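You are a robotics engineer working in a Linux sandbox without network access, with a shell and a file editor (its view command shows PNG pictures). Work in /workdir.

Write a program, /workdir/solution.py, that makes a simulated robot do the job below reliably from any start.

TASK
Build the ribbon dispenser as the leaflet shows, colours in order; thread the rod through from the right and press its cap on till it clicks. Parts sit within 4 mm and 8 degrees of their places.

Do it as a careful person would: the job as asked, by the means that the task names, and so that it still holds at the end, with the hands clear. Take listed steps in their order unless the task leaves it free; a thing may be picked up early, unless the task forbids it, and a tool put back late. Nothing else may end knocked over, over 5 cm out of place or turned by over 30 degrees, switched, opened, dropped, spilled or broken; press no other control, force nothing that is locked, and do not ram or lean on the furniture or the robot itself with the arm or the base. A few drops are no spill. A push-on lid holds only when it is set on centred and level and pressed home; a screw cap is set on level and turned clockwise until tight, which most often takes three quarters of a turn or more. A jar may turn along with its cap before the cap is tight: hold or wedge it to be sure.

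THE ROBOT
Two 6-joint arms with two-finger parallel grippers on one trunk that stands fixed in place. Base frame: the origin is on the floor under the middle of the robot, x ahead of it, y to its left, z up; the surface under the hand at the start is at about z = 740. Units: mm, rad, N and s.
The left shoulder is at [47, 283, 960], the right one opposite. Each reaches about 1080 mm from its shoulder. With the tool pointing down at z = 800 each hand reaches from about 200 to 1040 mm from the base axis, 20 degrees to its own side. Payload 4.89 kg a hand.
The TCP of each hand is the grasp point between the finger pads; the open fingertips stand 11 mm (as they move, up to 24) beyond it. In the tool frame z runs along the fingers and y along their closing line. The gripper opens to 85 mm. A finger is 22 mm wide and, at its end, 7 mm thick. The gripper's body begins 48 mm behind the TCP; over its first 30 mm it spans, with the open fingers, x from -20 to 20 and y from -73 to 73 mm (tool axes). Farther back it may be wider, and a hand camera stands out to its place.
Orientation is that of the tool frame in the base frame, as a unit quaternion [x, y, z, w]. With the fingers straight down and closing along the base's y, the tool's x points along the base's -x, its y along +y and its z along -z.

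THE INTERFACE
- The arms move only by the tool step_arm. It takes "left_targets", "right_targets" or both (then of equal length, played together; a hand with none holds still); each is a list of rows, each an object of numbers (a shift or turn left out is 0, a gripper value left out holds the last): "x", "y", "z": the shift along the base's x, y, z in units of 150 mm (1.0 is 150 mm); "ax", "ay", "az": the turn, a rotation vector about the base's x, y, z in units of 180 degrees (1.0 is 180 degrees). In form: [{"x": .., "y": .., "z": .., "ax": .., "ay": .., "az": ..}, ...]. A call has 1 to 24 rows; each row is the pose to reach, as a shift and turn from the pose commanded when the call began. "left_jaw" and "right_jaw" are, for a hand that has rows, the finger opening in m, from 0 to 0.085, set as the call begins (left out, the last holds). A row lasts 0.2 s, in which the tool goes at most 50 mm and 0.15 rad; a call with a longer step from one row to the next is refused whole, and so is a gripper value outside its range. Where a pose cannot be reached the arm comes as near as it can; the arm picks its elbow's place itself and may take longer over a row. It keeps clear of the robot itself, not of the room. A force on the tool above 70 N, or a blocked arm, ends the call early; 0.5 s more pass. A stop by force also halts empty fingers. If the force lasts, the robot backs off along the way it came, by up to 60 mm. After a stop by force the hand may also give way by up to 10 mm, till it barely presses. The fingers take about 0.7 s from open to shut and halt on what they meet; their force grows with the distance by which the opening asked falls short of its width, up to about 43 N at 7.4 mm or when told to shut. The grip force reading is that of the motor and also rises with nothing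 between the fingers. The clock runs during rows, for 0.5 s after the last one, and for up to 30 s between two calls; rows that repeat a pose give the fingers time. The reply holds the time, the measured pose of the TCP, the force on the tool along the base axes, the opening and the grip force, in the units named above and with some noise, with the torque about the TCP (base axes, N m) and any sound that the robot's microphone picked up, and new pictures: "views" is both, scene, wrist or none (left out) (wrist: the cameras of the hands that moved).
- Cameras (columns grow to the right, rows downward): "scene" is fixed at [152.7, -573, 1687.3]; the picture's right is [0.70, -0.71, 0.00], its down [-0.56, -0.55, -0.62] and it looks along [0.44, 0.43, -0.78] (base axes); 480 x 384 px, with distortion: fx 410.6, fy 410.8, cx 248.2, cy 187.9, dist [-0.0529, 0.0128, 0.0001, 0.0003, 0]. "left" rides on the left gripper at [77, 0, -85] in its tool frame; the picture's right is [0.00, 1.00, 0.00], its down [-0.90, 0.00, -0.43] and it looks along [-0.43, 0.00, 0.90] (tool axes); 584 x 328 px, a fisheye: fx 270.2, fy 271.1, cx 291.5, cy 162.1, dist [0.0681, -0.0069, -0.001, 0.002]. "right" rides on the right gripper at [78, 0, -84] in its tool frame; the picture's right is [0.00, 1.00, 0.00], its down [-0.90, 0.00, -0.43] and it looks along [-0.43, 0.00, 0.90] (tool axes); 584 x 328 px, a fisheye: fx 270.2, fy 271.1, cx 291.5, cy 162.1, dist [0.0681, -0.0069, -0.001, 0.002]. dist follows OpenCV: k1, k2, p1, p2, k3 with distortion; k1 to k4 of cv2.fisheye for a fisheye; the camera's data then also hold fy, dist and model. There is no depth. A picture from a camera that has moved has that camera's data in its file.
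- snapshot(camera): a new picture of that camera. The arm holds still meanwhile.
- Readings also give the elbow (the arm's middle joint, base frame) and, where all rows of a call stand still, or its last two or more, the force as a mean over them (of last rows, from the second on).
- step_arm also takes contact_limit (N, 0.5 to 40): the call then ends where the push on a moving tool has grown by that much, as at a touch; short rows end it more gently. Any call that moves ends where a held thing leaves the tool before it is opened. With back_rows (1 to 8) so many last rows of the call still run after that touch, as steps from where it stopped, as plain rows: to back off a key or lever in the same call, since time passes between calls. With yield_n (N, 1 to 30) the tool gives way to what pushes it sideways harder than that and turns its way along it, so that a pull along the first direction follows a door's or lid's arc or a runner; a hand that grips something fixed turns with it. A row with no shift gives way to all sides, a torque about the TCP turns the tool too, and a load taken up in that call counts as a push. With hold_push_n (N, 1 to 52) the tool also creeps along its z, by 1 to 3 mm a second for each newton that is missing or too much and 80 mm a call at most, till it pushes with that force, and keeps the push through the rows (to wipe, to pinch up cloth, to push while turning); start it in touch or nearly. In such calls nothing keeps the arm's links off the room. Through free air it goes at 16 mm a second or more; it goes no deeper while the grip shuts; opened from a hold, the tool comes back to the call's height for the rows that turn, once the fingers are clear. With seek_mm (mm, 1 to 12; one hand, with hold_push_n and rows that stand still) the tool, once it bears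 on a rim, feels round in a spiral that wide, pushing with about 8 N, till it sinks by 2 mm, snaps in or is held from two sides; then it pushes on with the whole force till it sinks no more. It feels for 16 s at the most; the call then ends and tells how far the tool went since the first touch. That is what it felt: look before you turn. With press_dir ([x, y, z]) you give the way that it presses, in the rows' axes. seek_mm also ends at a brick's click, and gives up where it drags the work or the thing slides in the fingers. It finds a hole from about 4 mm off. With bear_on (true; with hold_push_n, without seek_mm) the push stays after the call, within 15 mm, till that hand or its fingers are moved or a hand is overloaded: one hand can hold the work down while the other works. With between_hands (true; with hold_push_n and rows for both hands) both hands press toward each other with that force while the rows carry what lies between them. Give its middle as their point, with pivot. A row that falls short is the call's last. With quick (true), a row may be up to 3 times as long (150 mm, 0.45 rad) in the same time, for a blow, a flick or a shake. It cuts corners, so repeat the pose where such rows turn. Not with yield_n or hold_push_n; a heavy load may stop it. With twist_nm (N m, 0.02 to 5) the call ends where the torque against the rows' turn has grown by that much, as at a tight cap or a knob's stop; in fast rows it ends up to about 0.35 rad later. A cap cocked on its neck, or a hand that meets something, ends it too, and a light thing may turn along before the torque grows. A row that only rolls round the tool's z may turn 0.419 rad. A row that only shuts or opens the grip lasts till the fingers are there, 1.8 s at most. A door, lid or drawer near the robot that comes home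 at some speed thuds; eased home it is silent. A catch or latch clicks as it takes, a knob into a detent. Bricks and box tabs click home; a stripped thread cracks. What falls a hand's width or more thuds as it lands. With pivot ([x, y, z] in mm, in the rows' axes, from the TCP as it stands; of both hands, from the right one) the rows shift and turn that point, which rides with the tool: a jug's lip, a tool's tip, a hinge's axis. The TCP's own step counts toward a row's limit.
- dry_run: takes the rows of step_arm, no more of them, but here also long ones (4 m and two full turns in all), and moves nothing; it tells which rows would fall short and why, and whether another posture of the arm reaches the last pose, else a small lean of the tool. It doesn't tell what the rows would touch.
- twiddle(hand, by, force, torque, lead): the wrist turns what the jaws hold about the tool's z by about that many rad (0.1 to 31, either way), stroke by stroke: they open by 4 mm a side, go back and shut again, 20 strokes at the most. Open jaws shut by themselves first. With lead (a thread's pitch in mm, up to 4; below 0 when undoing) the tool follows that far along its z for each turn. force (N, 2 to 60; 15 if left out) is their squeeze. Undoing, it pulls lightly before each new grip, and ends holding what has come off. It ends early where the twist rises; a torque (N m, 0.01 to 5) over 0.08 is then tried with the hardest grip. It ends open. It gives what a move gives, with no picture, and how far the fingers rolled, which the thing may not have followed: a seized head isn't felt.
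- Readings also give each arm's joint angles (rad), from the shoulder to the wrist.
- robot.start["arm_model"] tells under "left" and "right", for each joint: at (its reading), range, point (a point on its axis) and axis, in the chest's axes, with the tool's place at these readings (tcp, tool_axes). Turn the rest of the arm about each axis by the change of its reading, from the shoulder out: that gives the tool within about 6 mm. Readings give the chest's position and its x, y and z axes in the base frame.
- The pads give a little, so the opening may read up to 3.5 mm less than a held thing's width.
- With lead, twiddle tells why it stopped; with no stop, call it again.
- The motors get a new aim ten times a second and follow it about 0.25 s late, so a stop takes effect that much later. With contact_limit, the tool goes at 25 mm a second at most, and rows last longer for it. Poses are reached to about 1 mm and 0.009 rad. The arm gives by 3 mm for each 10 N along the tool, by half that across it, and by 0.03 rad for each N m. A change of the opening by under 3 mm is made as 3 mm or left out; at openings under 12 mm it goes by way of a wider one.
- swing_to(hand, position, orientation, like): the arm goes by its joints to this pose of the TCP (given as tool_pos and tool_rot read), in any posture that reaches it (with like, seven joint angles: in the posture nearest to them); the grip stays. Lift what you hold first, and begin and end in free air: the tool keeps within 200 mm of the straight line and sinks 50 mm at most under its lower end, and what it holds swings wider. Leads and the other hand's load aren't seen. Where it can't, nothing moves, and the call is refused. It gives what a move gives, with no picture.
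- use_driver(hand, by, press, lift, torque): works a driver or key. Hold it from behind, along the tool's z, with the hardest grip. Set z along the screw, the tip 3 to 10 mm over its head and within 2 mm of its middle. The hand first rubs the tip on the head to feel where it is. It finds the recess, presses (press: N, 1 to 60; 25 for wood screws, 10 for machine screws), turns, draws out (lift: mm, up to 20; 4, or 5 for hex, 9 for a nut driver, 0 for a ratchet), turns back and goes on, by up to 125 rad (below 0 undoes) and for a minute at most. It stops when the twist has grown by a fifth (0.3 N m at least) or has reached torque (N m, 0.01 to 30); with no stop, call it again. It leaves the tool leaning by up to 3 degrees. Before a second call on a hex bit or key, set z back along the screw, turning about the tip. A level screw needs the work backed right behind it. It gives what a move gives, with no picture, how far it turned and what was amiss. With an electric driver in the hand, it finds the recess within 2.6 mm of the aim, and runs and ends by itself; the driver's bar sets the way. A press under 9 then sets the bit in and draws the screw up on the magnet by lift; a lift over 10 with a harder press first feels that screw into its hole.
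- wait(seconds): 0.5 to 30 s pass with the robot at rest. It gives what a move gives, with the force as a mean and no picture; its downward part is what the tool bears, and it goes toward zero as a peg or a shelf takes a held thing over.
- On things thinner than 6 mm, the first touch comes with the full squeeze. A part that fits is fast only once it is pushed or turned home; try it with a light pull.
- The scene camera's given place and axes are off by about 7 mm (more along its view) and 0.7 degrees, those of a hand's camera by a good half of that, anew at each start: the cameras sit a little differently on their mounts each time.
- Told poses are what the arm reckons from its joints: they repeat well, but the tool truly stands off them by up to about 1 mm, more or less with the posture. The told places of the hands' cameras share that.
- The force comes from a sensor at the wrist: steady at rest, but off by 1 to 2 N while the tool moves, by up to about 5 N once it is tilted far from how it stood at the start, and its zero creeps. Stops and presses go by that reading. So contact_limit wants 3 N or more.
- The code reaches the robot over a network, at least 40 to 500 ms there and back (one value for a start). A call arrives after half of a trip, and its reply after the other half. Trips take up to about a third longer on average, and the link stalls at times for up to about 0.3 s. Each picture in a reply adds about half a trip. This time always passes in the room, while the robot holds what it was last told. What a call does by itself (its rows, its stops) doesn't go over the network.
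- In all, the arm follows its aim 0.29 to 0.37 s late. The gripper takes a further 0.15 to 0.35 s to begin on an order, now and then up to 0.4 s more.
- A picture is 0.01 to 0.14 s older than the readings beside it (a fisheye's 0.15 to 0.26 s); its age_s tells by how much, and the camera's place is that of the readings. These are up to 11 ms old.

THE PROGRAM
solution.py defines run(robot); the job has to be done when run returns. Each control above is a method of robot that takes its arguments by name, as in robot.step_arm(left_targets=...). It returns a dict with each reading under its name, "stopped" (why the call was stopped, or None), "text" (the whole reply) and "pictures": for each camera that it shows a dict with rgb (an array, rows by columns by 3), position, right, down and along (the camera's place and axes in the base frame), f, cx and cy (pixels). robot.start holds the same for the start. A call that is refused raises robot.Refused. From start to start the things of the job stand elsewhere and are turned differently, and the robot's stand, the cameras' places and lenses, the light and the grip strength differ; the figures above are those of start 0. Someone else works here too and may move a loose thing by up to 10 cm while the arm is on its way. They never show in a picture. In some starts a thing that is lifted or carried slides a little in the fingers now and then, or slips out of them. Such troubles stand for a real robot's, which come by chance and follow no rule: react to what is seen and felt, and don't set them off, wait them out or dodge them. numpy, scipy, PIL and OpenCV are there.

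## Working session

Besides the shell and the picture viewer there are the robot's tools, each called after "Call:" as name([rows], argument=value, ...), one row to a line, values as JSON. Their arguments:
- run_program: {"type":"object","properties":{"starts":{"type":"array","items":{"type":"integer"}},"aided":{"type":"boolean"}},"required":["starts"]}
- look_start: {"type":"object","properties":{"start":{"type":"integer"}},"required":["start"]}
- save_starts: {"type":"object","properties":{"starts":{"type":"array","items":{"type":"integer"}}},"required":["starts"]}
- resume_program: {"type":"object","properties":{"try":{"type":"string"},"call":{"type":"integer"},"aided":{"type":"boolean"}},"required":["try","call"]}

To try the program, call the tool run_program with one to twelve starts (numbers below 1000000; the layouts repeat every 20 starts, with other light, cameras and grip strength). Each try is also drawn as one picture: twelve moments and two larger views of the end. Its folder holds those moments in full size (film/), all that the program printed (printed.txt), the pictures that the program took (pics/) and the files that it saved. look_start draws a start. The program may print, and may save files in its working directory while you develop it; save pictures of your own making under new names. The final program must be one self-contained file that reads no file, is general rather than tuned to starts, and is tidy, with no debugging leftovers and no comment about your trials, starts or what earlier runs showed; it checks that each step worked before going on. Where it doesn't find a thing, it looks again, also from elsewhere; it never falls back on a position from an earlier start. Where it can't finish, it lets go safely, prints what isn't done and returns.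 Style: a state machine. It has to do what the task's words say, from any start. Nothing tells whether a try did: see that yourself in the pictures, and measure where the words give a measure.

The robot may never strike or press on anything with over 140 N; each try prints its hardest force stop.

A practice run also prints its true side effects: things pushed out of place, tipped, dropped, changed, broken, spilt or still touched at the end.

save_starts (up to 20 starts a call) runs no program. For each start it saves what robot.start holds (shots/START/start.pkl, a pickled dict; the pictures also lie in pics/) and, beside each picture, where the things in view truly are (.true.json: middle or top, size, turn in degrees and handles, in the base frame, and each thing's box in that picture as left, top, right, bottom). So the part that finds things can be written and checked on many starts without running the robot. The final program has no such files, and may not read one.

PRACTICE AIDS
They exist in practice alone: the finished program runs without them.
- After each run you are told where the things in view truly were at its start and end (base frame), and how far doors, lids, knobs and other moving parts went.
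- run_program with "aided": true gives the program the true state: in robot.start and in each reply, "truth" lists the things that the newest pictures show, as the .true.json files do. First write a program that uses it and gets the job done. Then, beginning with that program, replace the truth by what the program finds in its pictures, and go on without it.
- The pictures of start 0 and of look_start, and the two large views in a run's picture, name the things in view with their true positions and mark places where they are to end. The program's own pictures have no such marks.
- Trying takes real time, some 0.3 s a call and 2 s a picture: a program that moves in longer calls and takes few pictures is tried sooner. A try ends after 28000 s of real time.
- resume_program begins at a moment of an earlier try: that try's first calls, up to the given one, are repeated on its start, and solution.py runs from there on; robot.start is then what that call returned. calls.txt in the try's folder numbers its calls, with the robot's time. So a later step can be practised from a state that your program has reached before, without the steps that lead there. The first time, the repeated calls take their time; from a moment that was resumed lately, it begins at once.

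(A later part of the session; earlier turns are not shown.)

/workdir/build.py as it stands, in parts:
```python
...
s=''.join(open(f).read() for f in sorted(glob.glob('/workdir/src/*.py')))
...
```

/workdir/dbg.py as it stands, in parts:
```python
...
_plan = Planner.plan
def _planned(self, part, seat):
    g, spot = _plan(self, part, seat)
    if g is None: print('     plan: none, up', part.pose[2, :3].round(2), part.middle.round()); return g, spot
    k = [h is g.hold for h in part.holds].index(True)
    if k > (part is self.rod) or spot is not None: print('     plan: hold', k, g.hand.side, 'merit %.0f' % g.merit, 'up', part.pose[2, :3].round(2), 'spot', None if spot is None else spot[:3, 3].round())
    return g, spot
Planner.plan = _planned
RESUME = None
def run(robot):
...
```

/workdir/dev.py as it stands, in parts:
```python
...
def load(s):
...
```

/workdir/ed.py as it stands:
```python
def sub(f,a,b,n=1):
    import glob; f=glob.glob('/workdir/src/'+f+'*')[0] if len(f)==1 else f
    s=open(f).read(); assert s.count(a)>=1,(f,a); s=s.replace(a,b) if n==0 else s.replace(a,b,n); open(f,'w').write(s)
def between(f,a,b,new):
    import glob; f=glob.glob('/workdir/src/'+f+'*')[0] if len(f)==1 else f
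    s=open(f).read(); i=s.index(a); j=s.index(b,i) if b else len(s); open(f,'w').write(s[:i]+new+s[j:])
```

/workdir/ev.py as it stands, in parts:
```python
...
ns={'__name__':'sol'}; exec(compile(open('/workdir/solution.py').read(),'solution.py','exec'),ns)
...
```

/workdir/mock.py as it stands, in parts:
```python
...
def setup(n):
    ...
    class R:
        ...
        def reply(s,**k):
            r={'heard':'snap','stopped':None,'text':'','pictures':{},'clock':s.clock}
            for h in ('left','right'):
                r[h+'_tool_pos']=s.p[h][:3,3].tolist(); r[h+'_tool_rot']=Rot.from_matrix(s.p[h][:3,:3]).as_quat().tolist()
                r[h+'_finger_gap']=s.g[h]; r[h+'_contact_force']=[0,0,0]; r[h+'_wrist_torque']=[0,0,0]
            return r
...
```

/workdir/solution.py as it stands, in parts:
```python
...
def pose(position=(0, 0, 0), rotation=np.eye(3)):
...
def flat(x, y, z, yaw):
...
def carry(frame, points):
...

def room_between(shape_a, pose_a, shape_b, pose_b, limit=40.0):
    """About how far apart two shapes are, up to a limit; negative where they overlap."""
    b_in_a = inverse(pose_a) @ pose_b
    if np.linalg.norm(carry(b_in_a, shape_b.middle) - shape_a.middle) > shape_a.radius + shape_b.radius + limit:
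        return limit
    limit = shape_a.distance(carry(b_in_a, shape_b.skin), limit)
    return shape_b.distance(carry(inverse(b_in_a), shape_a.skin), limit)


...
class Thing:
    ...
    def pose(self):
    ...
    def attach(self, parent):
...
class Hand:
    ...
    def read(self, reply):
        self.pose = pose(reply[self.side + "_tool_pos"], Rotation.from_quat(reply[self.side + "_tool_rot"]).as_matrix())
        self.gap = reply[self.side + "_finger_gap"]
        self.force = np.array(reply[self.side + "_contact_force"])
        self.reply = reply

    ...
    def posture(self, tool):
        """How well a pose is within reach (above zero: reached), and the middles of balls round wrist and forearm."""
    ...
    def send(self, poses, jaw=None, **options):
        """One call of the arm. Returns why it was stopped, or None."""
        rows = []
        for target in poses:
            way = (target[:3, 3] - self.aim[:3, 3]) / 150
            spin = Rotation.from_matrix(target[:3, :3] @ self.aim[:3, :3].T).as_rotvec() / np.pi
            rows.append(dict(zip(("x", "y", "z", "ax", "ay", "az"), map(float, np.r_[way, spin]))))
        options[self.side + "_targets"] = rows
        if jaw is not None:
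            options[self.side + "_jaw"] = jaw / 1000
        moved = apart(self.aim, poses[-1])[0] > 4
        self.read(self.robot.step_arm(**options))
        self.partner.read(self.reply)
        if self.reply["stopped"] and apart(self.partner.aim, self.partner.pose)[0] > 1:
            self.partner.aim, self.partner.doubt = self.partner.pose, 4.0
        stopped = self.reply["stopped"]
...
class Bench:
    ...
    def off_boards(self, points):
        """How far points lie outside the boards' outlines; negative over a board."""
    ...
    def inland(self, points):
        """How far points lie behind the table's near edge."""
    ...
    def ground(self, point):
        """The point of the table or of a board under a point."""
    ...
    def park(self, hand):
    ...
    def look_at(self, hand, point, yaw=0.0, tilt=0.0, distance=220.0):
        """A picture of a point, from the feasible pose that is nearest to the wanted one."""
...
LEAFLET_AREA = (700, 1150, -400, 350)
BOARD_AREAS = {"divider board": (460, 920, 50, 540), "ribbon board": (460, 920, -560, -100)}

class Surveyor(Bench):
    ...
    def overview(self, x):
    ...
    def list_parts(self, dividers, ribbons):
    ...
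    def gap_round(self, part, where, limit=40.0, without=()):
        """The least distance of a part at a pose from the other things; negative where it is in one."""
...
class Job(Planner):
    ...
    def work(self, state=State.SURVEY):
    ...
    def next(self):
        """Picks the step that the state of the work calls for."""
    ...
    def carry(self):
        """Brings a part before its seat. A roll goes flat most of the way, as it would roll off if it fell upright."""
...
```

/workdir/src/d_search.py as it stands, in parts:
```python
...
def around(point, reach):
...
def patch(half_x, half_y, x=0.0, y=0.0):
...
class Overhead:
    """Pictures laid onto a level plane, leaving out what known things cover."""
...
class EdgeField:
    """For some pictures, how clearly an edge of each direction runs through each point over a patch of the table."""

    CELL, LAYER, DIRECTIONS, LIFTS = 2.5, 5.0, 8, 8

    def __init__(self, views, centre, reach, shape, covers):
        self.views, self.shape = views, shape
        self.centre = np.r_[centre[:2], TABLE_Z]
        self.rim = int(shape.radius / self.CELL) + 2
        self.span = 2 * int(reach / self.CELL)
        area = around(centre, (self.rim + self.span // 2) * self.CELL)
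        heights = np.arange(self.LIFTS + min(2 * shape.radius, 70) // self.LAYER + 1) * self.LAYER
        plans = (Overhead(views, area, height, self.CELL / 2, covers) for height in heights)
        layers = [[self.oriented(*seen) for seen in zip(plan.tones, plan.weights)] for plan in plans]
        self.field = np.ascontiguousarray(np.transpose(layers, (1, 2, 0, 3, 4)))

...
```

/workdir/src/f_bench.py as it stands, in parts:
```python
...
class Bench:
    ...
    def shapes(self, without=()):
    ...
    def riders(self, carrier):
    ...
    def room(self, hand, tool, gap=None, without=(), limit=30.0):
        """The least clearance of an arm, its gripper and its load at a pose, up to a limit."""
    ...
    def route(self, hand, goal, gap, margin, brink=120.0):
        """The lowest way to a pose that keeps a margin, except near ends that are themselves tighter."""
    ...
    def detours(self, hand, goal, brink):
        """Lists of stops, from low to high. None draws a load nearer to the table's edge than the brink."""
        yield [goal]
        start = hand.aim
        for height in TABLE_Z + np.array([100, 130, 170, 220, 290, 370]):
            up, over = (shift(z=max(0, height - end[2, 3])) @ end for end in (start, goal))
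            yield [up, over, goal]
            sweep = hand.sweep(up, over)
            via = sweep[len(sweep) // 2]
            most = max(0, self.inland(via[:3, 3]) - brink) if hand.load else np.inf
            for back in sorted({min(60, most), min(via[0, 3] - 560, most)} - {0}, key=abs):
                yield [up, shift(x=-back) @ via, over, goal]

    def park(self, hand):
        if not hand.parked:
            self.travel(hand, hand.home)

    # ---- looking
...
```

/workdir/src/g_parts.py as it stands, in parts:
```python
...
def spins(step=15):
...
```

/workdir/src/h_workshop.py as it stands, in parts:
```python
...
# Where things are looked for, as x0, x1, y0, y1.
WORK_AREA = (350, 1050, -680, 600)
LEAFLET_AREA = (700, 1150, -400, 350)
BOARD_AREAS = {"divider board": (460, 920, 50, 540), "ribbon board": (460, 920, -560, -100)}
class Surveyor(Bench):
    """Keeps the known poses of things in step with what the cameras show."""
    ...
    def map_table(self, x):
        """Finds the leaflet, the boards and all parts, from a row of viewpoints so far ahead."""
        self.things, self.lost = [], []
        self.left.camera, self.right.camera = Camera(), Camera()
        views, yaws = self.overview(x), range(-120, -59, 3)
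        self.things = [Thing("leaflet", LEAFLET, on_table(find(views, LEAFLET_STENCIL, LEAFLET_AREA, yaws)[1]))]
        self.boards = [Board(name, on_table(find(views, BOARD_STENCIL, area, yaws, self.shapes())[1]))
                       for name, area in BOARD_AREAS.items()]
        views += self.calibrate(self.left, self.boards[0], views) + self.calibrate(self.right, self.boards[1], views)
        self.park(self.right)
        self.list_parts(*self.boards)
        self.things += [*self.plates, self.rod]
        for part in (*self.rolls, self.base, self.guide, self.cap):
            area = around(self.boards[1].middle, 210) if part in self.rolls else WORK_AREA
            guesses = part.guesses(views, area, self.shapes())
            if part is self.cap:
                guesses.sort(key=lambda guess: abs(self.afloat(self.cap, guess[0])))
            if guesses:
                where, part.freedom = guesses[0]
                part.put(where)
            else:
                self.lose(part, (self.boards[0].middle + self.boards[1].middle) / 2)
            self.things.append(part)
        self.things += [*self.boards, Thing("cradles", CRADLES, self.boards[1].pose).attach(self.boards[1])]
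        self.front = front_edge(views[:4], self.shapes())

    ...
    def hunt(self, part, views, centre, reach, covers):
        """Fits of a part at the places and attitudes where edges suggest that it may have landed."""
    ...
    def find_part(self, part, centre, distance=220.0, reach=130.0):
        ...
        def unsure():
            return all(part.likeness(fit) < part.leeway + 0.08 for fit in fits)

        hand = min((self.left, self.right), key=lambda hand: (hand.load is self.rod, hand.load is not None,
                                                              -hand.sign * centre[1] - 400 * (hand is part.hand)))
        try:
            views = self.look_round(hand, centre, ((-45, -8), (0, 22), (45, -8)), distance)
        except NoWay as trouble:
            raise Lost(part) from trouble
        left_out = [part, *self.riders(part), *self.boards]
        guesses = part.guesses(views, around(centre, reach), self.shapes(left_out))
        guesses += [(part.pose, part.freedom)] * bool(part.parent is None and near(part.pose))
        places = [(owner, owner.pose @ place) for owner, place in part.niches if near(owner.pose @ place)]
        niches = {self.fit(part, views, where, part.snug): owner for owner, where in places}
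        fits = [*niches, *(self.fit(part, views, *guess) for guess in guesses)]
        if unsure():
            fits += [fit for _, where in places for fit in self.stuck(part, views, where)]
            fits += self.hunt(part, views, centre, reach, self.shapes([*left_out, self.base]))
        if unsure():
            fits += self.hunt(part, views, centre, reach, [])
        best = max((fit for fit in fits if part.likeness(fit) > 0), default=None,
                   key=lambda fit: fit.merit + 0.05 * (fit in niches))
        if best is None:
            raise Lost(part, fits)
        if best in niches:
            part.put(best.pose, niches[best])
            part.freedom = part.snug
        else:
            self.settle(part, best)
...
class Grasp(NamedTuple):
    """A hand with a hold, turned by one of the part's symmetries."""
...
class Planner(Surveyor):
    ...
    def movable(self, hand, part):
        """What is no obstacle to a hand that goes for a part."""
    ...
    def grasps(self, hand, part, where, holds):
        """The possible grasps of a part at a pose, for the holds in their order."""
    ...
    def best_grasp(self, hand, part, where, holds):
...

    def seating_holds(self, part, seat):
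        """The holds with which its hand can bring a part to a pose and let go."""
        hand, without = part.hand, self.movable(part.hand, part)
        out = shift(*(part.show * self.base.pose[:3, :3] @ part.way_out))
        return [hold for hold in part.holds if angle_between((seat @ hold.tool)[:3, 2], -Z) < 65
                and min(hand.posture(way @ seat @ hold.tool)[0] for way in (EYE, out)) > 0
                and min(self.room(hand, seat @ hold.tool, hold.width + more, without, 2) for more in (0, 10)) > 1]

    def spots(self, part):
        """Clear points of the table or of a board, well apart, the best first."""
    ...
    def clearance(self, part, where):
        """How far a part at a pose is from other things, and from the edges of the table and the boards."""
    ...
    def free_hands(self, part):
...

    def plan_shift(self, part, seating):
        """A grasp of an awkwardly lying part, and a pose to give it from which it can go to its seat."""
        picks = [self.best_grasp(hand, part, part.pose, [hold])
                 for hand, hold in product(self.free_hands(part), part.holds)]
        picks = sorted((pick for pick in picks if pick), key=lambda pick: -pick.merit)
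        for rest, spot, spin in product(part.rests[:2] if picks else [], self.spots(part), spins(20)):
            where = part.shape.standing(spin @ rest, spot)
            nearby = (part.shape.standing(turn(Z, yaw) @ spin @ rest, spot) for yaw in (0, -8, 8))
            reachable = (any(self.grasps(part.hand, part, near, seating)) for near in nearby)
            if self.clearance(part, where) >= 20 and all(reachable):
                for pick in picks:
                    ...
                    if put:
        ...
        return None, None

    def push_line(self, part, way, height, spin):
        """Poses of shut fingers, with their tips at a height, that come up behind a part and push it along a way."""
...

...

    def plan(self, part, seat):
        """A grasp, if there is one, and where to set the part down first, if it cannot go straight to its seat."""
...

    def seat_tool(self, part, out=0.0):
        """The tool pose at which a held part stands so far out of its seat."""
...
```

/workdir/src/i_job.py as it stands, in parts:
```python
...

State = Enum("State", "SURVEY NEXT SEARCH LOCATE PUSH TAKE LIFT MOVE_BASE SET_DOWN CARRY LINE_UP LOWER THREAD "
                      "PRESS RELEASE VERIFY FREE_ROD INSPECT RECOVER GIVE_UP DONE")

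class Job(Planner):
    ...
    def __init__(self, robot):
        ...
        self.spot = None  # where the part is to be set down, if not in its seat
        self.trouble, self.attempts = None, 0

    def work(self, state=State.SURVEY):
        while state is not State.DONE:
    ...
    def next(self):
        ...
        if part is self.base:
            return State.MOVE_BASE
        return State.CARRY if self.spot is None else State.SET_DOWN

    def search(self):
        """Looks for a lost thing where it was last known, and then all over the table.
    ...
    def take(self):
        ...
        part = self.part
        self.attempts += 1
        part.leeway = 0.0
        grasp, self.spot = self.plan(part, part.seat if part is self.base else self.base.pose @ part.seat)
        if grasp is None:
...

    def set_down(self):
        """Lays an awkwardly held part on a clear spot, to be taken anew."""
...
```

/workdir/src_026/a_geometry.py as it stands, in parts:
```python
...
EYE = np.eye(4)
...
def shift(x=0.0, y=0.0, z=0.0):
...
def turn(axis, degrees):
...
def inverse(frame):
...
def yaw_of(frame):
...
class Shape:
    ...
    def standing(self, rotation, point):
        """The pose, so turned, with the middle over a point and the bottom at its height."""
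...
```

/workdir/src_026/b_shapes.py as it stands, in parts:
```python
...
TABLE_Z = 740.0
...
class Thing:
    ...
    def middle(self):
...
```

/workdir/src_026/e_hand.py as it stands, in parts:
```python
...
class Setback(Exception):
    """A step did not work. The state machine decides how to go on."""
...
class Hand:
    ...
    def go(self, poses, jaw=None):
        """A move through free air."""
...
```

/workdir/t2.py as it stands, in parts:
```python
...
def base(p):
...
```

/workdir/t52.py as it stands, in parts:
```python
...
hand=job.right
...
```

View /workdir/v/a.png

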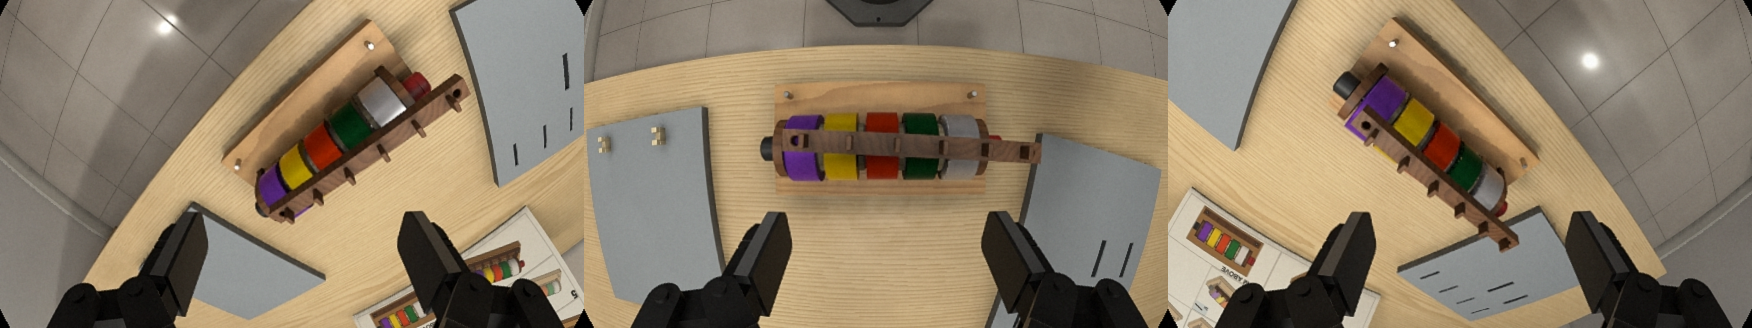

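```bash
cd /workdir && cat > t58.py <<'EOF'
from ev import *
import json
rows=[]
for n in range(20):
    T={}
    for f in glob.glob(f'shots/{n}/**/*.true.json',recursive=True):
        j=json.load(open(f)); j=j if isinstance(j,list) else j.get('things',j)
        for t in j: T[(t['name'],tuple(np.round(np.array(t['centre'])/8)))]=t
    T=list(T.values()); rb=[t['centre'] for t in T if t['name']=='ribbon board']; db=[t['centre'] for t in T if t['name']=='divider board']
    loose=np.array([t['centre'] for t in T if t['name'] in('taped ribbon roll','rod cap','ribbon guide','dispenser base')])
    other=[(t['name'][:9],int(t['centre'][0]),int(t['centre'][1])) for t in T if t['name'] not in ns['_NAMES'].values() and t['name']!='ribbon board']
    print(n,rb and rb[0][:2],db and db[0][:2],loose.min(0)[:2],loose.max(0)[:2],sorted(other,key=lambda o:-o[2])[:3])
EOF
python t58.py
```

```text
0 [565.0, -358.0] [] [ 439. -538.] [703. 215.] []
1 [678.0, -296.0] [] [ 589. -483.] [835. 211.] []
2 [752.0, -260.0] [] [ 551. -386.] [915. 301.] []
3 [698.0, -375.0] [] [ 648. -500.] [913. 280.] []
4 [746.0, -400.0] [] [ 589. -460.] [903. 199.] []
5 [549.0, -340.0] [] [ 388. -537.] [648. 210.] []
6 [592.0, -196.0] [] [ 419. -375.] [745. 371.] []
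7 [654.0, -376.0] [] [ 500. -488.] [865. 245.] []
8 [613.0, -260.0] [] [ 412. -399.] [622. 314.] []
9 [723.0, -192.0] [] [ 563. -378.] [849. 360.] []
10 [778.0, -315.0] [] [ 748. -492.] [963. 238.] []
11 [] [668.0, 269.0] [ 550. -495.] [746. 326.] []
12 [580.0, -404.0] [] [ 413. -583.] [659. 196.] []
13 [] [623.0, 156.0] [ 526. -541.] [759. 303.] []
14 [701.0, -381.0] [] [ 599. -518.] [775. 190.] []
15 [611.0, -377.0] [] [ 555. -502.] [735. 181.] []
16 [630.0, -260.0] [] [ 459. -416.] [813. 360.] []
17 [651.0, -372.0] [] [ 546. -504.] [734. 285.] []
18 [] [724.0, 195.0] [ 628. -515.] [907. 337.] []
19 [600.0, -262.0] [] [ 527. -403.] [771. 279.] []
```

```bash
cd /workdir && python - <<'EOF'
from ed import *
sub('h','''WORK_AREA = (350, 1050, -680, 600)
''','')
sub('h','''            area = around(self.boards[1].middle, 210) if part in self.rolls else WORK_AREA
''','')
sub('h','''        for part in (*self.rolls, self.base, self.guide, self.cap):
''','''        area = (350, 1050, self.boards[1].middle[1] - 280, self.boards[0].middle[1] + 280)
        for part in (*self.rolls, self.base, self.guide, self.cap):
''')
# upper search level
sub('d','''    """For some pictures, how clearly an edge of each direction runs through each point over a patch of the table."""''',
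 '''    """For some pictures, how clearly an edge of each direction runs through each point over a level patch."""''')
sub('d','''        self.views, self.shape = views, shape
        self.centre = np.r_[centre[:2], TABLE_Z]
''','''        self.views, self.shape, self.centre = views, shape, centre
''')
sub('d','plans = (Overhead(views, area, height, self.CELL / 2, covers) for height in heights)','plans = (Overhead(views, area, height, self.CELL / 2, covers) for height in heights + centre[2] - TABLE_Z)')
sub('h','''            fits += self.hunt(part, views, centre, reach, self.shapes([*left_out, self.base]))
        if unsure():
            fits += self.hunt(part, views, centre, reach, [])
''','''            fits += self.hunt(part, views, on_table, reach, self.shapes([*left_out, self.base]))
        if unsure():
            fits += self.hunt(part, views, on_table, reach, [])
        if unsure() and np.linalg.norm(self.base.middle - centre) < reach + 100:
            fits += self.hunt(part, views, on_table + 45 * Z, reach, [])  # it may lie on top of the dispenser
'''.replace('on_table','floor'))
sub('h','''        left_out = [part, *self.riders(part), *self.boards]
''','''        left_out, floor = [part, *self.riders(part), *self.boards], np.r_[centre[:2], TABLE_Z]
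''')
# withdrawing
sub('f','''                yield [up, shift(x=-back) @ via, over, goal]
''','''                yield [up, shift(x=-back) @ via, over, goal]
        if goal is hand.home:  # it may have to be drawn out from under the other arm first
            for length, way, aside in product((70, 140), (-start[:3, 2], -X, X, -Z / 2), (0, 200)):
                out = shift(*(length * way)) @ start
                yield [out, shift(y=hand.sign * aside) @ out, goal]
''')
EOF
python build.py; cat >> t52.py <<'EOF'
t=time.time()
for m in (14,7):
    p=job.route(hand,hand.home,85,m); print(m,p and [(q[:3,3].round().tolist(),int(job.room(hand,q,85))) for q in p],time.time()-t)
EOF
python t52.py | tail -18; python t51.py 027_start70:411
```

```text
2358 lines
[996, 996, 1040] ease 91 [14, 14, 14, 14, 0, 0, -1, 14, 14, 14, 14, 14, 14, 14]
[996, 996, 1040] ease -3 [14, 14, 14, 14, 14, 14, 14, 14, 14, 14, 14, 14, 14, 14]
[947, 947, 1040] ease 65 [14, 14, 14, 14, 14, 14, 14, 14, 14, 14, 14, 14, 14, 14]
[947, 947, 1040] ease -37 [14, 14, 14, 14, 14, 14, 14, 14, 14, 14, 14, 14, 14, 14]
[947, 947, 1040] ease 128 [0, -7, -7, -26, -37, -49, -44, -15, 8, 14, 14, 14, 14, 14]
[947, 947, 1040] ease 76 [0, -7, -25, -34, -34, -29, -10, 0, 14, 14, 14, 14, 14, 14]
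[912, 912, 1040] ease 86 [14, 14, 14, 3, -2, -7, 5, 14, 14, 14, 14, 14, 14, 14]
[912, 912, 1040] ease 10 [14, 14, 14, 14, 14, 14, 14, 14, 14, 14, 14, 14, 14, 14]
[1046, 1046, 1040] ease 89 [14, 14, 14, 14, 14, 14, 14, 14, 14, 14, 14, 14, 14, 14]
[1046, 1046, 1040] ease -8 [14, 14, 14, 14, 14, 14, 14, 14, 14, 14, 14, 14, 14, 14]
[947, 947, 1040] ease 35 [14, 14, 14, 14, 14, 14, 14, 14, 14, 14, 14, 14, 14, 14]
[947, 947, 1040] ease -87 [14, 14, 14, 14, 14, 14, 14, 14, 14, 14, 14, 14, 14, 14]
[947, 947, 1040] ease 156 [0, -7, -24, -45, -45, -71, -88, -70, -60, -41, -20, 0, 14, 14]
[947, 947, 1040] ease 126 [0, -7, -24, -45, -75, -102, -77, -51, -58, -36, -19, 0, 13, 14]
[877, 877, 1040] ease 76 [14, 14, 14, 14, 14, 14, 9, 14, 14, 14, 14, 14, 14, 14]
[877, 877, 1040] ease 2 [14, 14, 14, 14, 14, 14, 14, 14, 14, 14, 14, 14, 14, 14]
14 [([508.0, -1.0, 972.0], 23), ([483.0, -5.0, 997.0], 30), ([483.0, -45.0, 997.0], 9), ([483.0, -85.0, 997.0], 16), ([483.0, -125.0, 997.0], 24), ([483.0, -165.0, 997.0], 30), ([483.0, -205.0, 997.0], 30), ([486.0, -244.0, 1003.0], 30), ([488.0, -284.0, 1009.0], 30), ([490.0, -323.0, 1015.0], 30), ([493.0, -362.0, 1021.0], 30), ([495.0, -401.0, 1028.0], 30), ([498.0, -441.0, 1034.0], 30), ([500.0, -480.0, 1040.0], 30)] 0.5817124843597412
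7 [([508.0, -1.0, 972.0], 23), ([483.0, -5.0, 997.0], 30), ([483.0, -45.0, 997.0], 9), ([483.0, -85.0, 997.0], 16), ([483.0, -125.0, 997.0], 24), ([483.0, -165.0, 997.0], 30), ([483.0, -205.0, 997.0], 30), ([486.0, -244.0, 1003.0], 30), ([488.0, -284.0, 1009.0], 30), ([490.0, -323.0, 1015.0], 30), ([493.0, -362.0, 1021.0], 30), ([495.0, -401.0, 1028.0], 30), ([498.0, -441.0, 1034.0], 30), ([500.0, -480.0, 1040.0], 30)] 1.1584241390228271
start70 411 guide place 0 of 9 err 0.6 tilt 1 up [0. 0. 1.] sc 0.81 n1107/620 share 0.99 gap -0.4 low 78.0 86s
```

```bash
cd /workdir && python - <<'EOF'
from ed import *
sub('f','(-start[:3, 2], -X, X, -Z / 2)','(-start[:3, 2], -X, X)')
EOF
for b in 016 019 020 021 025 027; do grep -H -E '^(CARRY|LINE_UP|LOWER|THREAD|PRESS|SET_DOWN|MOVE_BASE|RELEASE|VERIFY|LIFT|INSPECT|FREE_ROD|RECOVER): ' runs/${b}_*/printed.txt | grep -v -E 'injected|slipped' | sed 's/runs.//; s/.printed.txt:/ /' | cut -c1-110 | sort | uniq -c; done; grep -h -E '^Not seen' runs/02*/printed.txt | sort | uniq -c
```

```text
      1 016_start2 LOWER: the red roll does not go in
      8 016_start6 LINE_UP: no clear way for the right hand
      1 019_start20 RECOVER: the right arm did not get through (fell short)
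     13 019_start5 PRESS: the cap neither clicks nor holds
     13 019_start8 PRESS: the cap neither clicks nor holds
      1 020_start24 LINE_UP: the right arm did not get through (stopped in row 8 (left hand): the held thing left the 
      1 020_start27 LINE_UP: the end plate is not seen in the fingers
      1 020_start27 LOWER: the end plate does not go in
      1 020_start27 VERIFY: the end plate is not where it was
      1 020_start28 LINE_UP: the base is not where it was
      4 020_start31 LIFT: the divider is not where it was
      1 020_start31 LOWER: the divider does not go in
     14 021_start40 LINE_UP: no place for the right camera
      1 021_start41 LINE_UP: the left arm did not get through (fell short)
      1 021_start43 LINE_UP: the base is not where it was
      1 025_start53 LOWER: the end plate does not go in
      1 025_start60 LOWER: the green roll does not go in
      1 027_start61 RECOVER: the right arm did not get through (stopped in row 3 (right hand): the held thing left the
     12 027_start68 LINE_UP: no clear way for the right hand
      1 027_start68 LOWER: the divider does not go in
```

```bash
cd /workdir && python - <<'EOF'
from ed import *
between('h','    def plan_shift(','    def push_line(','''    def plan_shift(self, part, picks):
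        """One of some grasps, and a pose to give a part with it from which it can be taken to its seat."""
        seating = self.seating_holds(part)
        for rest, spot, spin in product(part.rests[:2] if picks else [], self.spots(part), spins(20)):
            where = part.shape.standing(spin @ rest, spot)
            nearby = (part.shape.standing(turn(Z, yaw) @ spin @ rest, spot) for yaw in (0, -8, 8))
            reachable = (any(self.grasps(part.hand, part, near, seating)) for near in nearby)
            if self.clearance(part, where) >= 20 and all(reachable):
                for pick in picks:
                    put = self.best_grasp(pick.hand, part, where, [pick.hold])
                    if put:
                        return pick, where @ put.symmetry
        return None, None

''')
between('h','    def plan(self','    def seat_tool(','''    def plan(self, part):
        """A grasp, if there is one, and where to set the part down first, if it cannot go straight to its seat."""
        grasp = self.best_grasp(part.hand, part, part.pose, self.seating_holds(part))
        if grasp:
            return grasp, None
        picks = [self.best_grasp(hand, part, part.pose, [hold])
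                 for hand, hold in product(self.free_hands(part), part.holds)]
        return self.plan_shift(part, sorted(filter(None, picks), key=lambda pick: -pick.merit))

''')
sub('h','''    def seating_holds(self, part, seat):
        """The holds with which its hand can bring a part to a pose and let go."""
        hand, without = part.hand, self.movable(part.hand, part)
''','''    def seating_holds(self, part):
        """The holds with which its hand can bring a part to its seat and let go."""
        hand, without = part.hand, self.movable(part.hand, part)
        seat = part.seat if part is self.base else self.base.pose @ part.seat
''')
sub('i','self.plan(part, part.seat if part is self.base else self.base.pose @ part.seat)','self.plan(part)')
sub('i','''State = Enum("State", "SURVEY NEXT SEARCH LOCATE PUSH TAKE LIFT MOVE_BASE SET_DOWN CARRY LINE_UP LOWER THREAD "
                      "PRESS RELEASE VERIFY FREE_ROD INSPECT RECOVER GIVE_UP DONE")''',
'''State = Enum("State", "SURVEY NEXT SEARCH LOCATE PUSH TAKE LIFT MOVE_BASE RETHINK SET_DOWN CARRY LINE_UP LOWER "
                      "THREAD PRESS RELEASE VERIFY FREE_ROD INSPECT RECOVER GIVE_UP DONE")''')
sub('i','''        self.trouble, self.attempts = None, 0
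''','''        self.trouble, self.attempts = None, 0
        self.setbacks = 0  # with the present hold
''')
sub('i','''            return State.MOVE_BASE
        return State.CARRY if''','''            return State.MOVE_BASE
        if self.setbacks >= 3:
            return State.RETHINK
        return State.CARRY if''')
sub('i','''        self.attempts += 1
        part.leeway = 0.0
''','''        self.attempts += 1
        self.setbacks, part.leeway = 0, 0.0
''')
sub('i','''    def set_down(self):''','''    def rethink(self):
        """Gives up a hold that has failed several times, if there is a spot on which to lay the part."""
        part, self.setbacks = self.part, 0
        held = Grasp(0, self.hand, part.hold._replace(tool=inverse(part.place)), EYE)
        self.spot = self.plan_shift(part, [held])[1] if self.spot is None else self.spot
        return State.NEXT

    def set_down(self):''')
sub('i','''        self.attempts += 1
        if self.attempts > 2''','''        self.attempts += 1
        self.setbacks += 1
        if self.attempts > 2''')
sub('dbg.py','def _planned(self, part, seat):\n    g, spot = _plan(self, part, seat)','def _planned(self, part):\n    g, spot = _plan(self, part)')
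sub('dbg.py','RESUME = None','''BALK = 0; _BALKED = {}; _watch = Surveyor.watch
def _balky(self, part):
    if BALK:
        if part not in _BALKED: _BALKED[part] = 3 * (np.random.default_rng(int(abs(part.middle[0]) * 1e5)).random() < BALK * (3 if self.parts.index(part) > 11 else 1))
        if _BALKED[part]: _BALKED[part] -= 1; raise Setback('injected balk')
    return _watch(self, part)
Surveyor.watch = _balky
RESUME = None''')
EOF
cat build.py; sed -n 80,120p mock.py
```

```text
import glob,sys,pickle,base64
s=''.join(open(f).read() for f in sorted(glob.glob('/workdir/src/*.py')))
if 'final' not in sys.argv: s+=open('/workdir/dbg.py').read()
if 'resume' in sys.argv:
    i=sys.argv.index('resume'); c=pickle.load(open('/workdir/runs/%s/ckpt.pkl'%sys.argv[i+1],'rb'))
    s=s.replace('RESUME = None','RESUME = %r'%base64.b64encode(c[int(sys.argv[i+2])]))
if 'faults' in sys.argv: s=s.replace('FAULTS = 0','FAULTS = '+sys.argv[sys.argv.index('faults')+1])
if 'exp' in sys.argv: s+=open(sys.argv[sys.argv.index('exp')+1]).read()
compile(s,'solution.py','exec'); open('/workdir/solution.py','w').write(s); print(s.count('\n'),'lines')
    ns['Surveyor'].fit=lower
    true_poses(ns,job,T); job.lost=[]
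    return ns,job,ns['State'].NEXT,robot,rec
def true_poses(ns,job,T):
    def slope(c,tilt):
        b=min(job.boards,key=lambda b:np.linalg.norm(b.middle-c)); l=ns['carry'](ns['inverse'](b.pose),c)
        out=np.array([np.sign(l[0]),0,0]) if abs(l[0])-115>abs(l[1])-130 else np.array([0,np.sign(l[1]),0])
        return ns['turn'](np.cross([0,0,1],b.pose[:3,:3]@out),tilt)
    S,F=ns['shift'],ns['turn']
    for r in job.rolls:
        t=min([t for t in T if 'roll' in t['name']],key=lambda t:np.linalg.norm(r.middle-t['centre'])); r.put(S(*t['centre'])@slope(np.array(t['centre']),t['tilt']))
    for t in T:
        c=np.array(t['centre'])
        if t['name']=='rod cap': job.cap.put(S(*c))
        if t['name']=='dispenser base': job.base.put(ns['flat'](c[0],c[1],740,t['yaw']))
        if t['name']=='ribbon guide':
            R=F([0,0,1],t['yaw'])
            if t['tilt']>45: R=R@F([1,0,0],90)
            else:
                b=job.boards[0]; k=np.sign((b.middle-c)@R[:3,0]); R=R@F([0,1,0],-k*t['tilt'])
            job.guide.put(S(*c)@R@S(z=-13))
if __name__=='__main__':
    ns,job,state,robot,rec=setup(sys.argv[1])
    t=time.process_time(); out=io.StringIO()
    try:
        with contextlib.redirect_stdout(out): job.work(state)
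    finally:
        L=out.getvalue().split('\n')
        print('\n'.join(L if '-v' in sys.argv else [(p+' | '+l.strip()) for p,l in zip(['']+L,L) if ': ' in l or 'built' in l]))
        print(sys.argv[1],'calls',rec.n,'pics',robot.pics,'clock %.0f cpu %.0f'%(robot.clock,time.process_time()-t))
```

```bash
cd /workdir && python - <<'EOF'
from ed import *
sub('build.py',"if 'exp' in","if 'balk' in sys.argv: s=s.replace('BALK = 0','BALK = '+sys.argv[sys.argv.index('balk')+1])\nif 'exp' in")
EOF
python build.py balk 1; (python mock.py 3 -v > v/o1.txt 2>&1 & python mock.py 12 -v > v/o2.txt 2>&1; wait); for f in v/o1.txt v/o2.txt; do grep -E 'RETHINK|SET_DOWN|: |built|calls|Error' $f | grep -v -E 'injected|turning' | cut -c1-120 | tr '\n' ';'; echo; done
```

```text
2378 lines
#57 RETHINK end plate;#79 RETHINK end plate;#102 RETHINK divider;#125 RETHINK divider;#148 RETHINK divider;#171 RETHINK divider;#199 RETHINK white roll;#199 SET_DOWN white roll;#244 RETHINK green roll;#244 SET_DOWN green roll;#291 RETHINK red roll;#291 SET_DOWN red roll;#339 RETHINK yellow roll;#339 SET_DOWN yellow roll;#388 RETHINK purple roll;#388 SET_DOWN purple roll;#432 RETHINK rod;#432 SET_DOWN rod;#473 RETHINK cap;#473 SET_DOWN cap;#515 RETHINK guide;#515 SET_DOWN guide;The dispenser is built.;3 calls 540 pics 133 clock 1346 cpu 155;
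#55 RETHINK end plate;#77 RETHINK end plate;#100 RETHINK divider;#123 RETHINK divider;#146 RETHINK divider;#169 RETHINK divider;     plan: hold 2 right merit 3 up [0. 0. 1.] spot None;#198 RETHINK white roll;#198 SET_DOWN white roll;#243 RETHINK green roll;#243 SET_DOWN green roll;#289 RETHINK red roll;#289 SET_DOWN red roll;#335 RETHINK yellow roll;#335 SET_DOWN yellow roll;#380 RETHINK purple roll;#380 SET_DOWN purple roll;#423 RETHINK rod;#423 SET_DOWN rod;#467 RETHINK cap;#467 SET_DOWN cap;     plan: hold 4 right merit 0 up [0. 1. 0.] spot [630. 145. 754.];#501 SET_DOWN guide;#524 RETHINK guide;#524 SET_DOWN guide;The dispenser is built.;12 calls 549 pics 137 clock 1391 cpu 169;
```

```bash
cd /workdir && cat > t59.py <<'EOF'
import mock,pickle,sys,numpy as np
out={}
for n in map(int,sys.argv[2:]):
    ns,job,state,robot,rec=mock.setup(n)
    out[n]=dict(front=job.front,leaflet=job.things[0].pose,boards=[b.pose for b in job.boards],base=job.base.pose,rolls=[r.pose for r in job.rolls],guide=job.guide.pose,cap=job.cap.pose,
                start={k:v for k,v in robot.start.items() if k not in('pictures','truth')})
pickle.dump(out,open(sys.argv[1],'wb'))
EOF
(python t59.py v/l1.pkl 0 1 2 3 4 5 6 7 8 9 & python t59.py v/l2.pkl 10 11 12 13 14 15 16 17 18 19; wait); cat > t60.py <<'EOF'
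from ev import *
L={**pickle.load(open('v/l1.pkl','rb')),**pickle.load(open('v/l2.pkl','rb'))}; pickle.dump(L,open('layouts.pkl','wb'))
def f(T,o=(0,0)): return '%4d %4d %4d'%(T[0,3]-o[0],T[1,3]-o[1],yaw_of(T))
for n,l in sorted(L.items()):
    e=l['front'][1]; y0=l['leaflet'][1,3]; o=(e,y0)
    print(n,'edge %d sl %.2f'%(e,l['front'][0]),'| leaf',f(l['leaflet'],(e,0)),'| db',f(l['boards'][0],(e,0)),'| rb',f(l['boards'][1],(e,0)),'| base',f(l['base'],(e,0)),'| guide',f(l['guide'],(e,0)),'z%d'%l['guide'][2,3],'| chest',np.round(l['start']['chest position']))
EOF
python t60.py
```

```text
survey: base off by 15 
survey: guide off by 14 
survey: guide off by 12 
survey: base off by 14 
survey: base off by 21 
survey: base off by 17 
survey: guide off by 15 
survey: base off by 15 
0 edge 376 sl 0.00 | leaf  469  -35  -92 | db  244  242  -94 | rb  187 -357  -88 | base  216  -64 -109 | guide  132  196   86 z754 | chest [  0.   0. 960.]
1 edge 476 sl 0.00 | leaf  469   30  -99 | db  252  246 -109 | rb  201 -296  -88 | base  229  -74 -176 | guide  113  211  -73 z754 | chest [  0.   0. 960.]
2 edge 528 sl 0.00 | leaf  477   20  -78 | db  213  320  -81 | rb  224 -259  -88 | base  269   42  -39 | guide   23  270   83 z740 | chest [  0.  -0. 960.]
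3 edge 524 sl 0.00 | leaf  496  -65  -87 | db  255  200  -82 | rb  173 -374  -88 | base  230  -77   70 | guide  124  280  -50 z754 | chest [ -0.  -0. 960.]
4 edge 528 sl 0.00 | leaf  467 -155  -92 | db  203  176  -93 | rb  218 -399  -91 | base  166 -156  -86 | guide   62  201   56 z752 | chest [ -0.  -0. 960.]
5 edge 376 sl 0.00 | leaf  389  -80  -99 | db  205  218  -90 | rb  171 -339  -88 | base  272  -56   86 | guide   46   38   92 z740 | chest [  0.  -0. 960.]
6 edge 376 sl 0.00 | leaf  474   30  -89 | db  239  389  -97 | rb  214 -196  -94 | base  187   50  150 | guide   43  276 -102 z740 | chest [  0.   0. 960.]
7 edge 476 sl 0.00 | leaf  494  -45  -96 | db  254  208  -91 | rb  178 -376  -96 | base  188  -80   46 | guide  138  245 -121 z754 | chest [ -0.   0. 960.]
8 edge 376 sl 0.00 | leaf  459   45 -102 | db  219  337  -84 | rb  236 -259 -101 | base  246    7  -89 | guide  110  148  -99 z748 | chest [ -0.   0. 960.]
9 edge 528 sl 0.00 | leaf  422  100 -105 | db  213  376  -93 | rb  195 -192  -89 | base  184   95 -157 | guide   35  283   94 z740 | chest [ -0.   0. 960.]
10 edge 576 sl 0.00 | leaf  489  -60  -84 | db  246  255 -100 | rb  202 -315  -86 | base  188  -17 -141 | guide  387  162 -111 z740 | chest [  0.  -0. 960.]
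11 edge 447 sl -0.10 | leaf  447  -55  -87 | db  219  268  -93 | rb  214 -334 -104 | base  270   -3   89 | guide  102  326   84 z754 | chest [  0.  -0. 960.]
12 edge 376 sl 0.00 | leaf  459 -215  -72 | db  225  164  -89 | rb  205 -404  -90 | base  253  -96  -76 | guide   67  157 -101 z748 | chest [  0.  -0. 960.]
13 edge 376 sl 0.00 | leaf  479 -100  -89 | db  247  155  -84 | rb  199 -416  -87 | base  188 -153   50 | guide  336  303 -167 z740 | chest [  0.   0. 960.]
14 edge 480 sl 0.00 | leaf  470  -35  -92 | db  195  229  -94 | rb  221 -382 -105 | base  228  -91 -143 | guide  119  190   75 z754 | chest [  0.   0. 960.]
15 edge 376 sl 0.00 | leaf  484  -60 -111 | db  245  224  -82 | rb  235 -377  -91 | base  179  -75  103 | guide  249   66  179 z740 | chest [ -0.  -0. 960.]
16 edge 424 sl 0.00 | leaf  431   25  -96 | db  201  291  -89 | rb  205 -259  -89 | base  276  -22  153 | guide  389  360  -73 z740 | chest [  0.  -0. 960.]
17 edge 428 sl 0.00 | leaf  407  -90  -89 | db  210  232  -98 | rb  223 -373 -102 | base  170  -80  133 | guide  118  285 -135 z754 | chest [  0.  -0. 960.]
18 edge 525 sl -0.01 | leaf  469  -60  -89 | db  198  195  -95 | rb  189 -352  -89 | base  271  -67   52 | guide  234  335  -23 z748 | chest [ -0.   0. 960.]
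19 edge 425 sl 0.01 | leaf  434   75  -89 | db  189  293  -94 | rb  172 -261 -102 | base  278   48 -180 | guide  101  273 -116 z754 | chest [  0.   0. 960.]
```

```bash
cd /workdir && python - <<'EOF'
from ed import *
sub('h','BOARD_AREAS = {"divider board": (460, 920, 50, 540), "ribbon board": (460, 920, -560, -100)}','BOARD_AREAS = {"divider board": (460, 940, 10, 560), "ribbon board": (460, 940, -580, -50)}')
EOF
python build.py; cat > synth.py <<'EOF'
"""Kinematic dry run on random layouts drawn like the 20 known ones. python synth.py SEED... [-v]"""
import sys,pickle,io,time,numpy as np,contextlib,re
from scipy.spatial.transform import Rotation as Rot
L=pickle.load(open('/workdir/layouts.pkl','rb'))
def setup(seed):
    ns={'__name__':'sol'}; exec(compile(open('/workdir/solution.py').read(),'solution.py','exec'),ns); g=type('g',(),ns); G=lambda k:ns[k]
    rng=np.random.default_rng(seed); U=rng.uniform; flat,shift,turn,carry,inverse=(ns[k] for k in('flat','shift','turn','carry','inverse'))
    class R:
        offline=True
        class Refused(Exception): pass
        start=dict(L[seed%20]['start'],pictures={}); clock=0; pics=0
        def reply(s,**k):
            r={'heard':'snap','stopped':None,'text':'','pictures':{},'clock':s.clock}
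            for h in ('left','right'):
                r[h+'_tool_pos']=s.p[h][:3,3].tolist(); r[h+'_tool_rot']=Rot.from_matrix(s.p[h][:3,:3]).as_quat().tolist()
                r[h+'_finger_gap']=s.g[h]; r[h+'_contact_force']=[0,0,0]; r[h+'_wrist_torque']=[0,0,0]
            return r
        def step_arm(s,**k):
            for h in ('left','right'):
                rows=k.get(h+'_targets')
                if not rows: continue
                assert 1<=len(rows)<=24,len(rows)
                p0=last=s.p[h]
                for r in rows:
                    p=ns['pose'](p0[:3,3]+150*np.array([r[a] for a in 'xyz']),Rot.from_rotvec(np.pi*np.array([r[a] for a in ('ax','ay','az')])).as_matrix()@p0[:3,:3])
                    dd,aa=ns['apart'](last,p); assert dd<=50 and aa<=8.59,(dd,aa); last=p
                    hand=getattr(job,h); e=hand.posture(p)[0]
                    if e<-5: print('reach:',ns['_STATE'][0],h,job.part and job.part.name)
                s.p[h]=last; s.clock+=0.2*len(rows)+1
                if h+'_jaw' in k:
                    s.g[h]=k[h+'_jaw']*1000
                    if s.g[h]==0 and ns['_STATE'][0]=='take': s.g[h]=job.part.hold.width
            return s.reply()
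    robot=R(); rec=ns['_REC'][0]=ns['_Rec'](robot); job=ns['Job'](rec)
    robot.p={h.side:h.aim for h in (job.left,job.right)}; robot.g={h.side:h.gap for h in (job.left,job.right)}
    class V(ns['View']):
        def __init__(s,h): s.tool=h.pose; s.camera=h.camera; s.blockers=[]; robot.pics+=1
    ns['Hand'].look=lambda s:V(s)
    def solved(s,*a,**k): s.score=1; s.count=100; return s
    ns['Fit'].solve=ns['Fit'].refine=ns['Fit'].search=solved
    ns['Fit'].share=lambda s,t:1
    ns['Surveyor'].tell_cap_ends=lambda s,v:None
    for c in ('Base','Plate','Roll','Rod','Cap','Guide'): ns[c].guesses=lambda s,*a:[]
    fit=ns['Surveyor'].fit
    def lower(self,part,views,guess,freedom,play=1.0):
        f=fit(self,part,views,guess,freedom,play)
        if isinstance(part,ns['Part']) and freedom is part.snug and part.parent is None: f.score=0
        if freedom.shape[1]==3 and ns['apart'](guess,part.pose)[1]>3: f.score=.6
        return f
    ns['Surveyor'].fit=lower
    push=ns['Planner'].plan_push
    def pushed(s,part):
        hand,line=push(s,part); s._after=shift(*(line[-1]-line[3])[:3,3])@part.pose; return hand,line
    ns['Planner'].plan_push=pushed
    lose=ns['Surveyor'].lose
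    def losing(s,part,near=None):
        if getattr(s,'_after',None) is not None: part.put(s._after); s._after=None
        lose(s,part,near)
    ns['Surveyor'].lose=losing
    edge=376+50*rng.integers(0,5); c=50*rng.integers(-3,3); job.front=(0,edge); rb=ns['room_between']
    while True:
        job.boards=[ns['Board']('divider board',flat(edge+U(185,260),c+290+U(-30,30),740,-90+np.clip(rng.normal()*9,-20,20))),
                    ns['Board']('ribbon board',flat(edge+U(170,240),c-285+U(-30,30),740,-90+np.clip(rng.normal()*9,-20,20)))]
        leaf=ns['Thing']('leaflet',G('LEAFLET'),flat(edge+U(385,500),c+U(-60,60),740,-90+np.clip(rng.normal()*10,-22,22)))
        base=flat(edge+U(160,285),c+U(-60,60),740,U(-180,180))
        if all(rb(G('BASE'),base,t.shape,t.pose)>2 for t in [leaf,*job.boards]) and all(rb(leaf.shape,leaf.pose,b.shape,b.pose)>5 for b in job.boards): break
    job.list_parts(*job.boards); job.base.put(base)
    job.things=[leaf,*job.plates,job.rod,job.base,*job.boards,ns['Thing']('cradles',G('CRADLES'),job.boards[1].pose).attach(job.boards[1])]
    def strew(part,board,reach,least):
        for k in range(5000):
            p=job.ground(board.middle+[U(-reach,reach),U(-reach,reach),0]); Rr=turn([0,0,1],U(-180,180))
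            w=part.shape.standing(Rr,p); skin=carry(w,part.shape.skin); off=job.off_boards(skin); mid=job.off_boards(p)
            if mid>0 and off.min()<0:
                l=carry(inverse(board.pose),p); out=np.array([np.sign(l[0]),0,0]) if abs(l[0])-115>abs(l[1])-130 else np.array([0,np.sign(l[1]),0])
                if part is job.guide:
                    k=np.sign((board.middle-p)@Rr[:3,0]); tilts=[Rr@turn([0,1,0],-k*t) for t in np.arange(0,12,.5)]
                else: tilts=[turn(np.cross([0,0,1],board.pose[:3,:3]@out),t)@Rr for t in np.arange(0,30,.5)]
                w=next((w for w in (part.shape.standing(t,p) for t in tilts) if rb(part.shape,w,board.shape,board.pose)>-.3),None)
                if w is None: continue
            if job.inland(skin).min()>-15 and job.inland(p)>10 and job.gap_round(part,w,40,job.boards)>least and (part is not job.cap or mid<-15): break
        part.put(w); job.things.append(part)
    strew(job.cap,job.boards[0],100,12); strew(job.guide,job.boards[0],200,4)
    for r in job.rolls: strew(r,job.boards[1],200,8)
    ns['Surveyor'].overview(job,660)
    for hand,board in zip((job.left,job.right),job.boards):
        job.park(hand.partner)
        for offset, distance, yaw, tilt in (([-20, 60, 0], 260, -60, -12), ([-70, 0, 0], 240, 0, 15),([-20, -60, 0], 260, 60, -12)):
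            job.look_at(hand, carry(board.pose, [0, 0, 14]) + offset, yaw, tilt, distance)
    job.park(job.right)
    return ns,job,robot,rec,(edge,c)
if __name__=='__main__':
  for seed in [int(a) for a in sys.argv[1:] if a.isdigit()]:
    t=time.process_time(); out=io.StringIO()
    try:
        with contextlib.redirect_stdout(out): ns,job,robot,rec,info=setup(seed); job.work(ns['State'].NEXT)
    except Exception as e: import traceback; out.write('crash: '+traceback.format_exc()[-500:])
    Ls=out.getvalue().split('\n')
    if '-v' in sys.argv: print('\n'.join(l for l in Ls if not l.startswith('     f')))
    notes=list(dict.fromkeys(re.sub(r' +',' ',l.strip())[:100] for l in Ls if re.match(r'[A-Za-z_ ]+: ',l) and 'plan: hold' not in l or 'PUSH' in l or 'SET_DOWN' in l))
    print(seed,info,'OK' if 'is built' in out.getvalue() else 'FAIL',rec.n,'cpu %.0f'%(time.process_time()-t),' | '.join(notes[:6]),flush=True)
EOF
time (seq 0 23 | xargs -P2 -n1 python synth.py)
```

```text
2378 lines
1 (np.int64(476), np.int64(0)) OK 284 cpu 29 
0 (np.int64(576), np.int64(0)) OK 281 cpu 31 
3 (np.int64(576), np.int64(-150)) OK 290 cpu 95 
2 (np.int64(576), np.int64(-100)) OK 298 cpu 121 #132 SET_DOWN white roll
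4 (np.int64(526), np.int64(100)) OK 269 cpu 28 
5 (np.int64(526), np.int64(50)) OK 286 cpu 30 
6 (np.int64(476), np.int64(0)) OK 279 cpu 28 
7 (np.int64(576), np.int64(0)) OK 277 cpu 28 
8 (np.int64(526), np.int64(-100)) OK 279 cpu 28 
9 (np.int64(476), np.int64(100)) OK 278 cpu 35 
10 (np.int64(526), np.int64(100)) OK 277 cpu 34 
11 (np.int64(376), np.int64(-150)) OK 276 cpu 38 
12 (np.int64(526), np.int64(-100)) OK 292 cpu 39 
13 (np.int64(576), np.int64(100)) OK 279 cpu 46 
14 (np.int64(376), np.int64(50)) OK 297 cpu 45 #230 SET_DOWN rod
15 (np.int64(576), np.int64(50)) OK 278 cpu 44 
16 (np.int64(476), np.int64(0)) OK 279 cpu 43 
18 (np.int64(576), np.int64(-50)) OK 282 cpu 40 
17 (np.int64(526), np.int64(100)) OK 280 cpu 46 
19 (np.int64(476), np.int64(-50)) OK 277 cpu 39 
21 (np.int64(426), np.int64(50)) OK 262 cpu 41 
22 (np.int64(526), np.int64(-50)) OK 283 cpu 43 
Still running in the background as job /tmp/bash_jobs.1000/647087564f6d (pid 11273).
```

```bash
cd /workdir && sleep 45; cat /tmp/bash_jobs.1000/647087564f6d/stdout | tail -3; cp solution.py sol_synth.py; sed -i "s#open('/workdir/solution.py')#open('/workdir/sol_synth.py')#; s#(edge,c)#(int(edge),int(c))#" synth.py; (seq 24 170 | nohup xargs -P2 -n1 python synth.py > v/synth1.txt 2>&1 &) ; python build.py faults 0.25 balk 0.2
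```

```text
22 (np.int64(526), np.int64(-50)) OK 283 cpu 43 
23 (np.int64(376), np.int64(50)) OK 277 cpu 40 
20 (np.int64(576), np.int64(-100)) OK 283 cpu 195 
2378 lines
```

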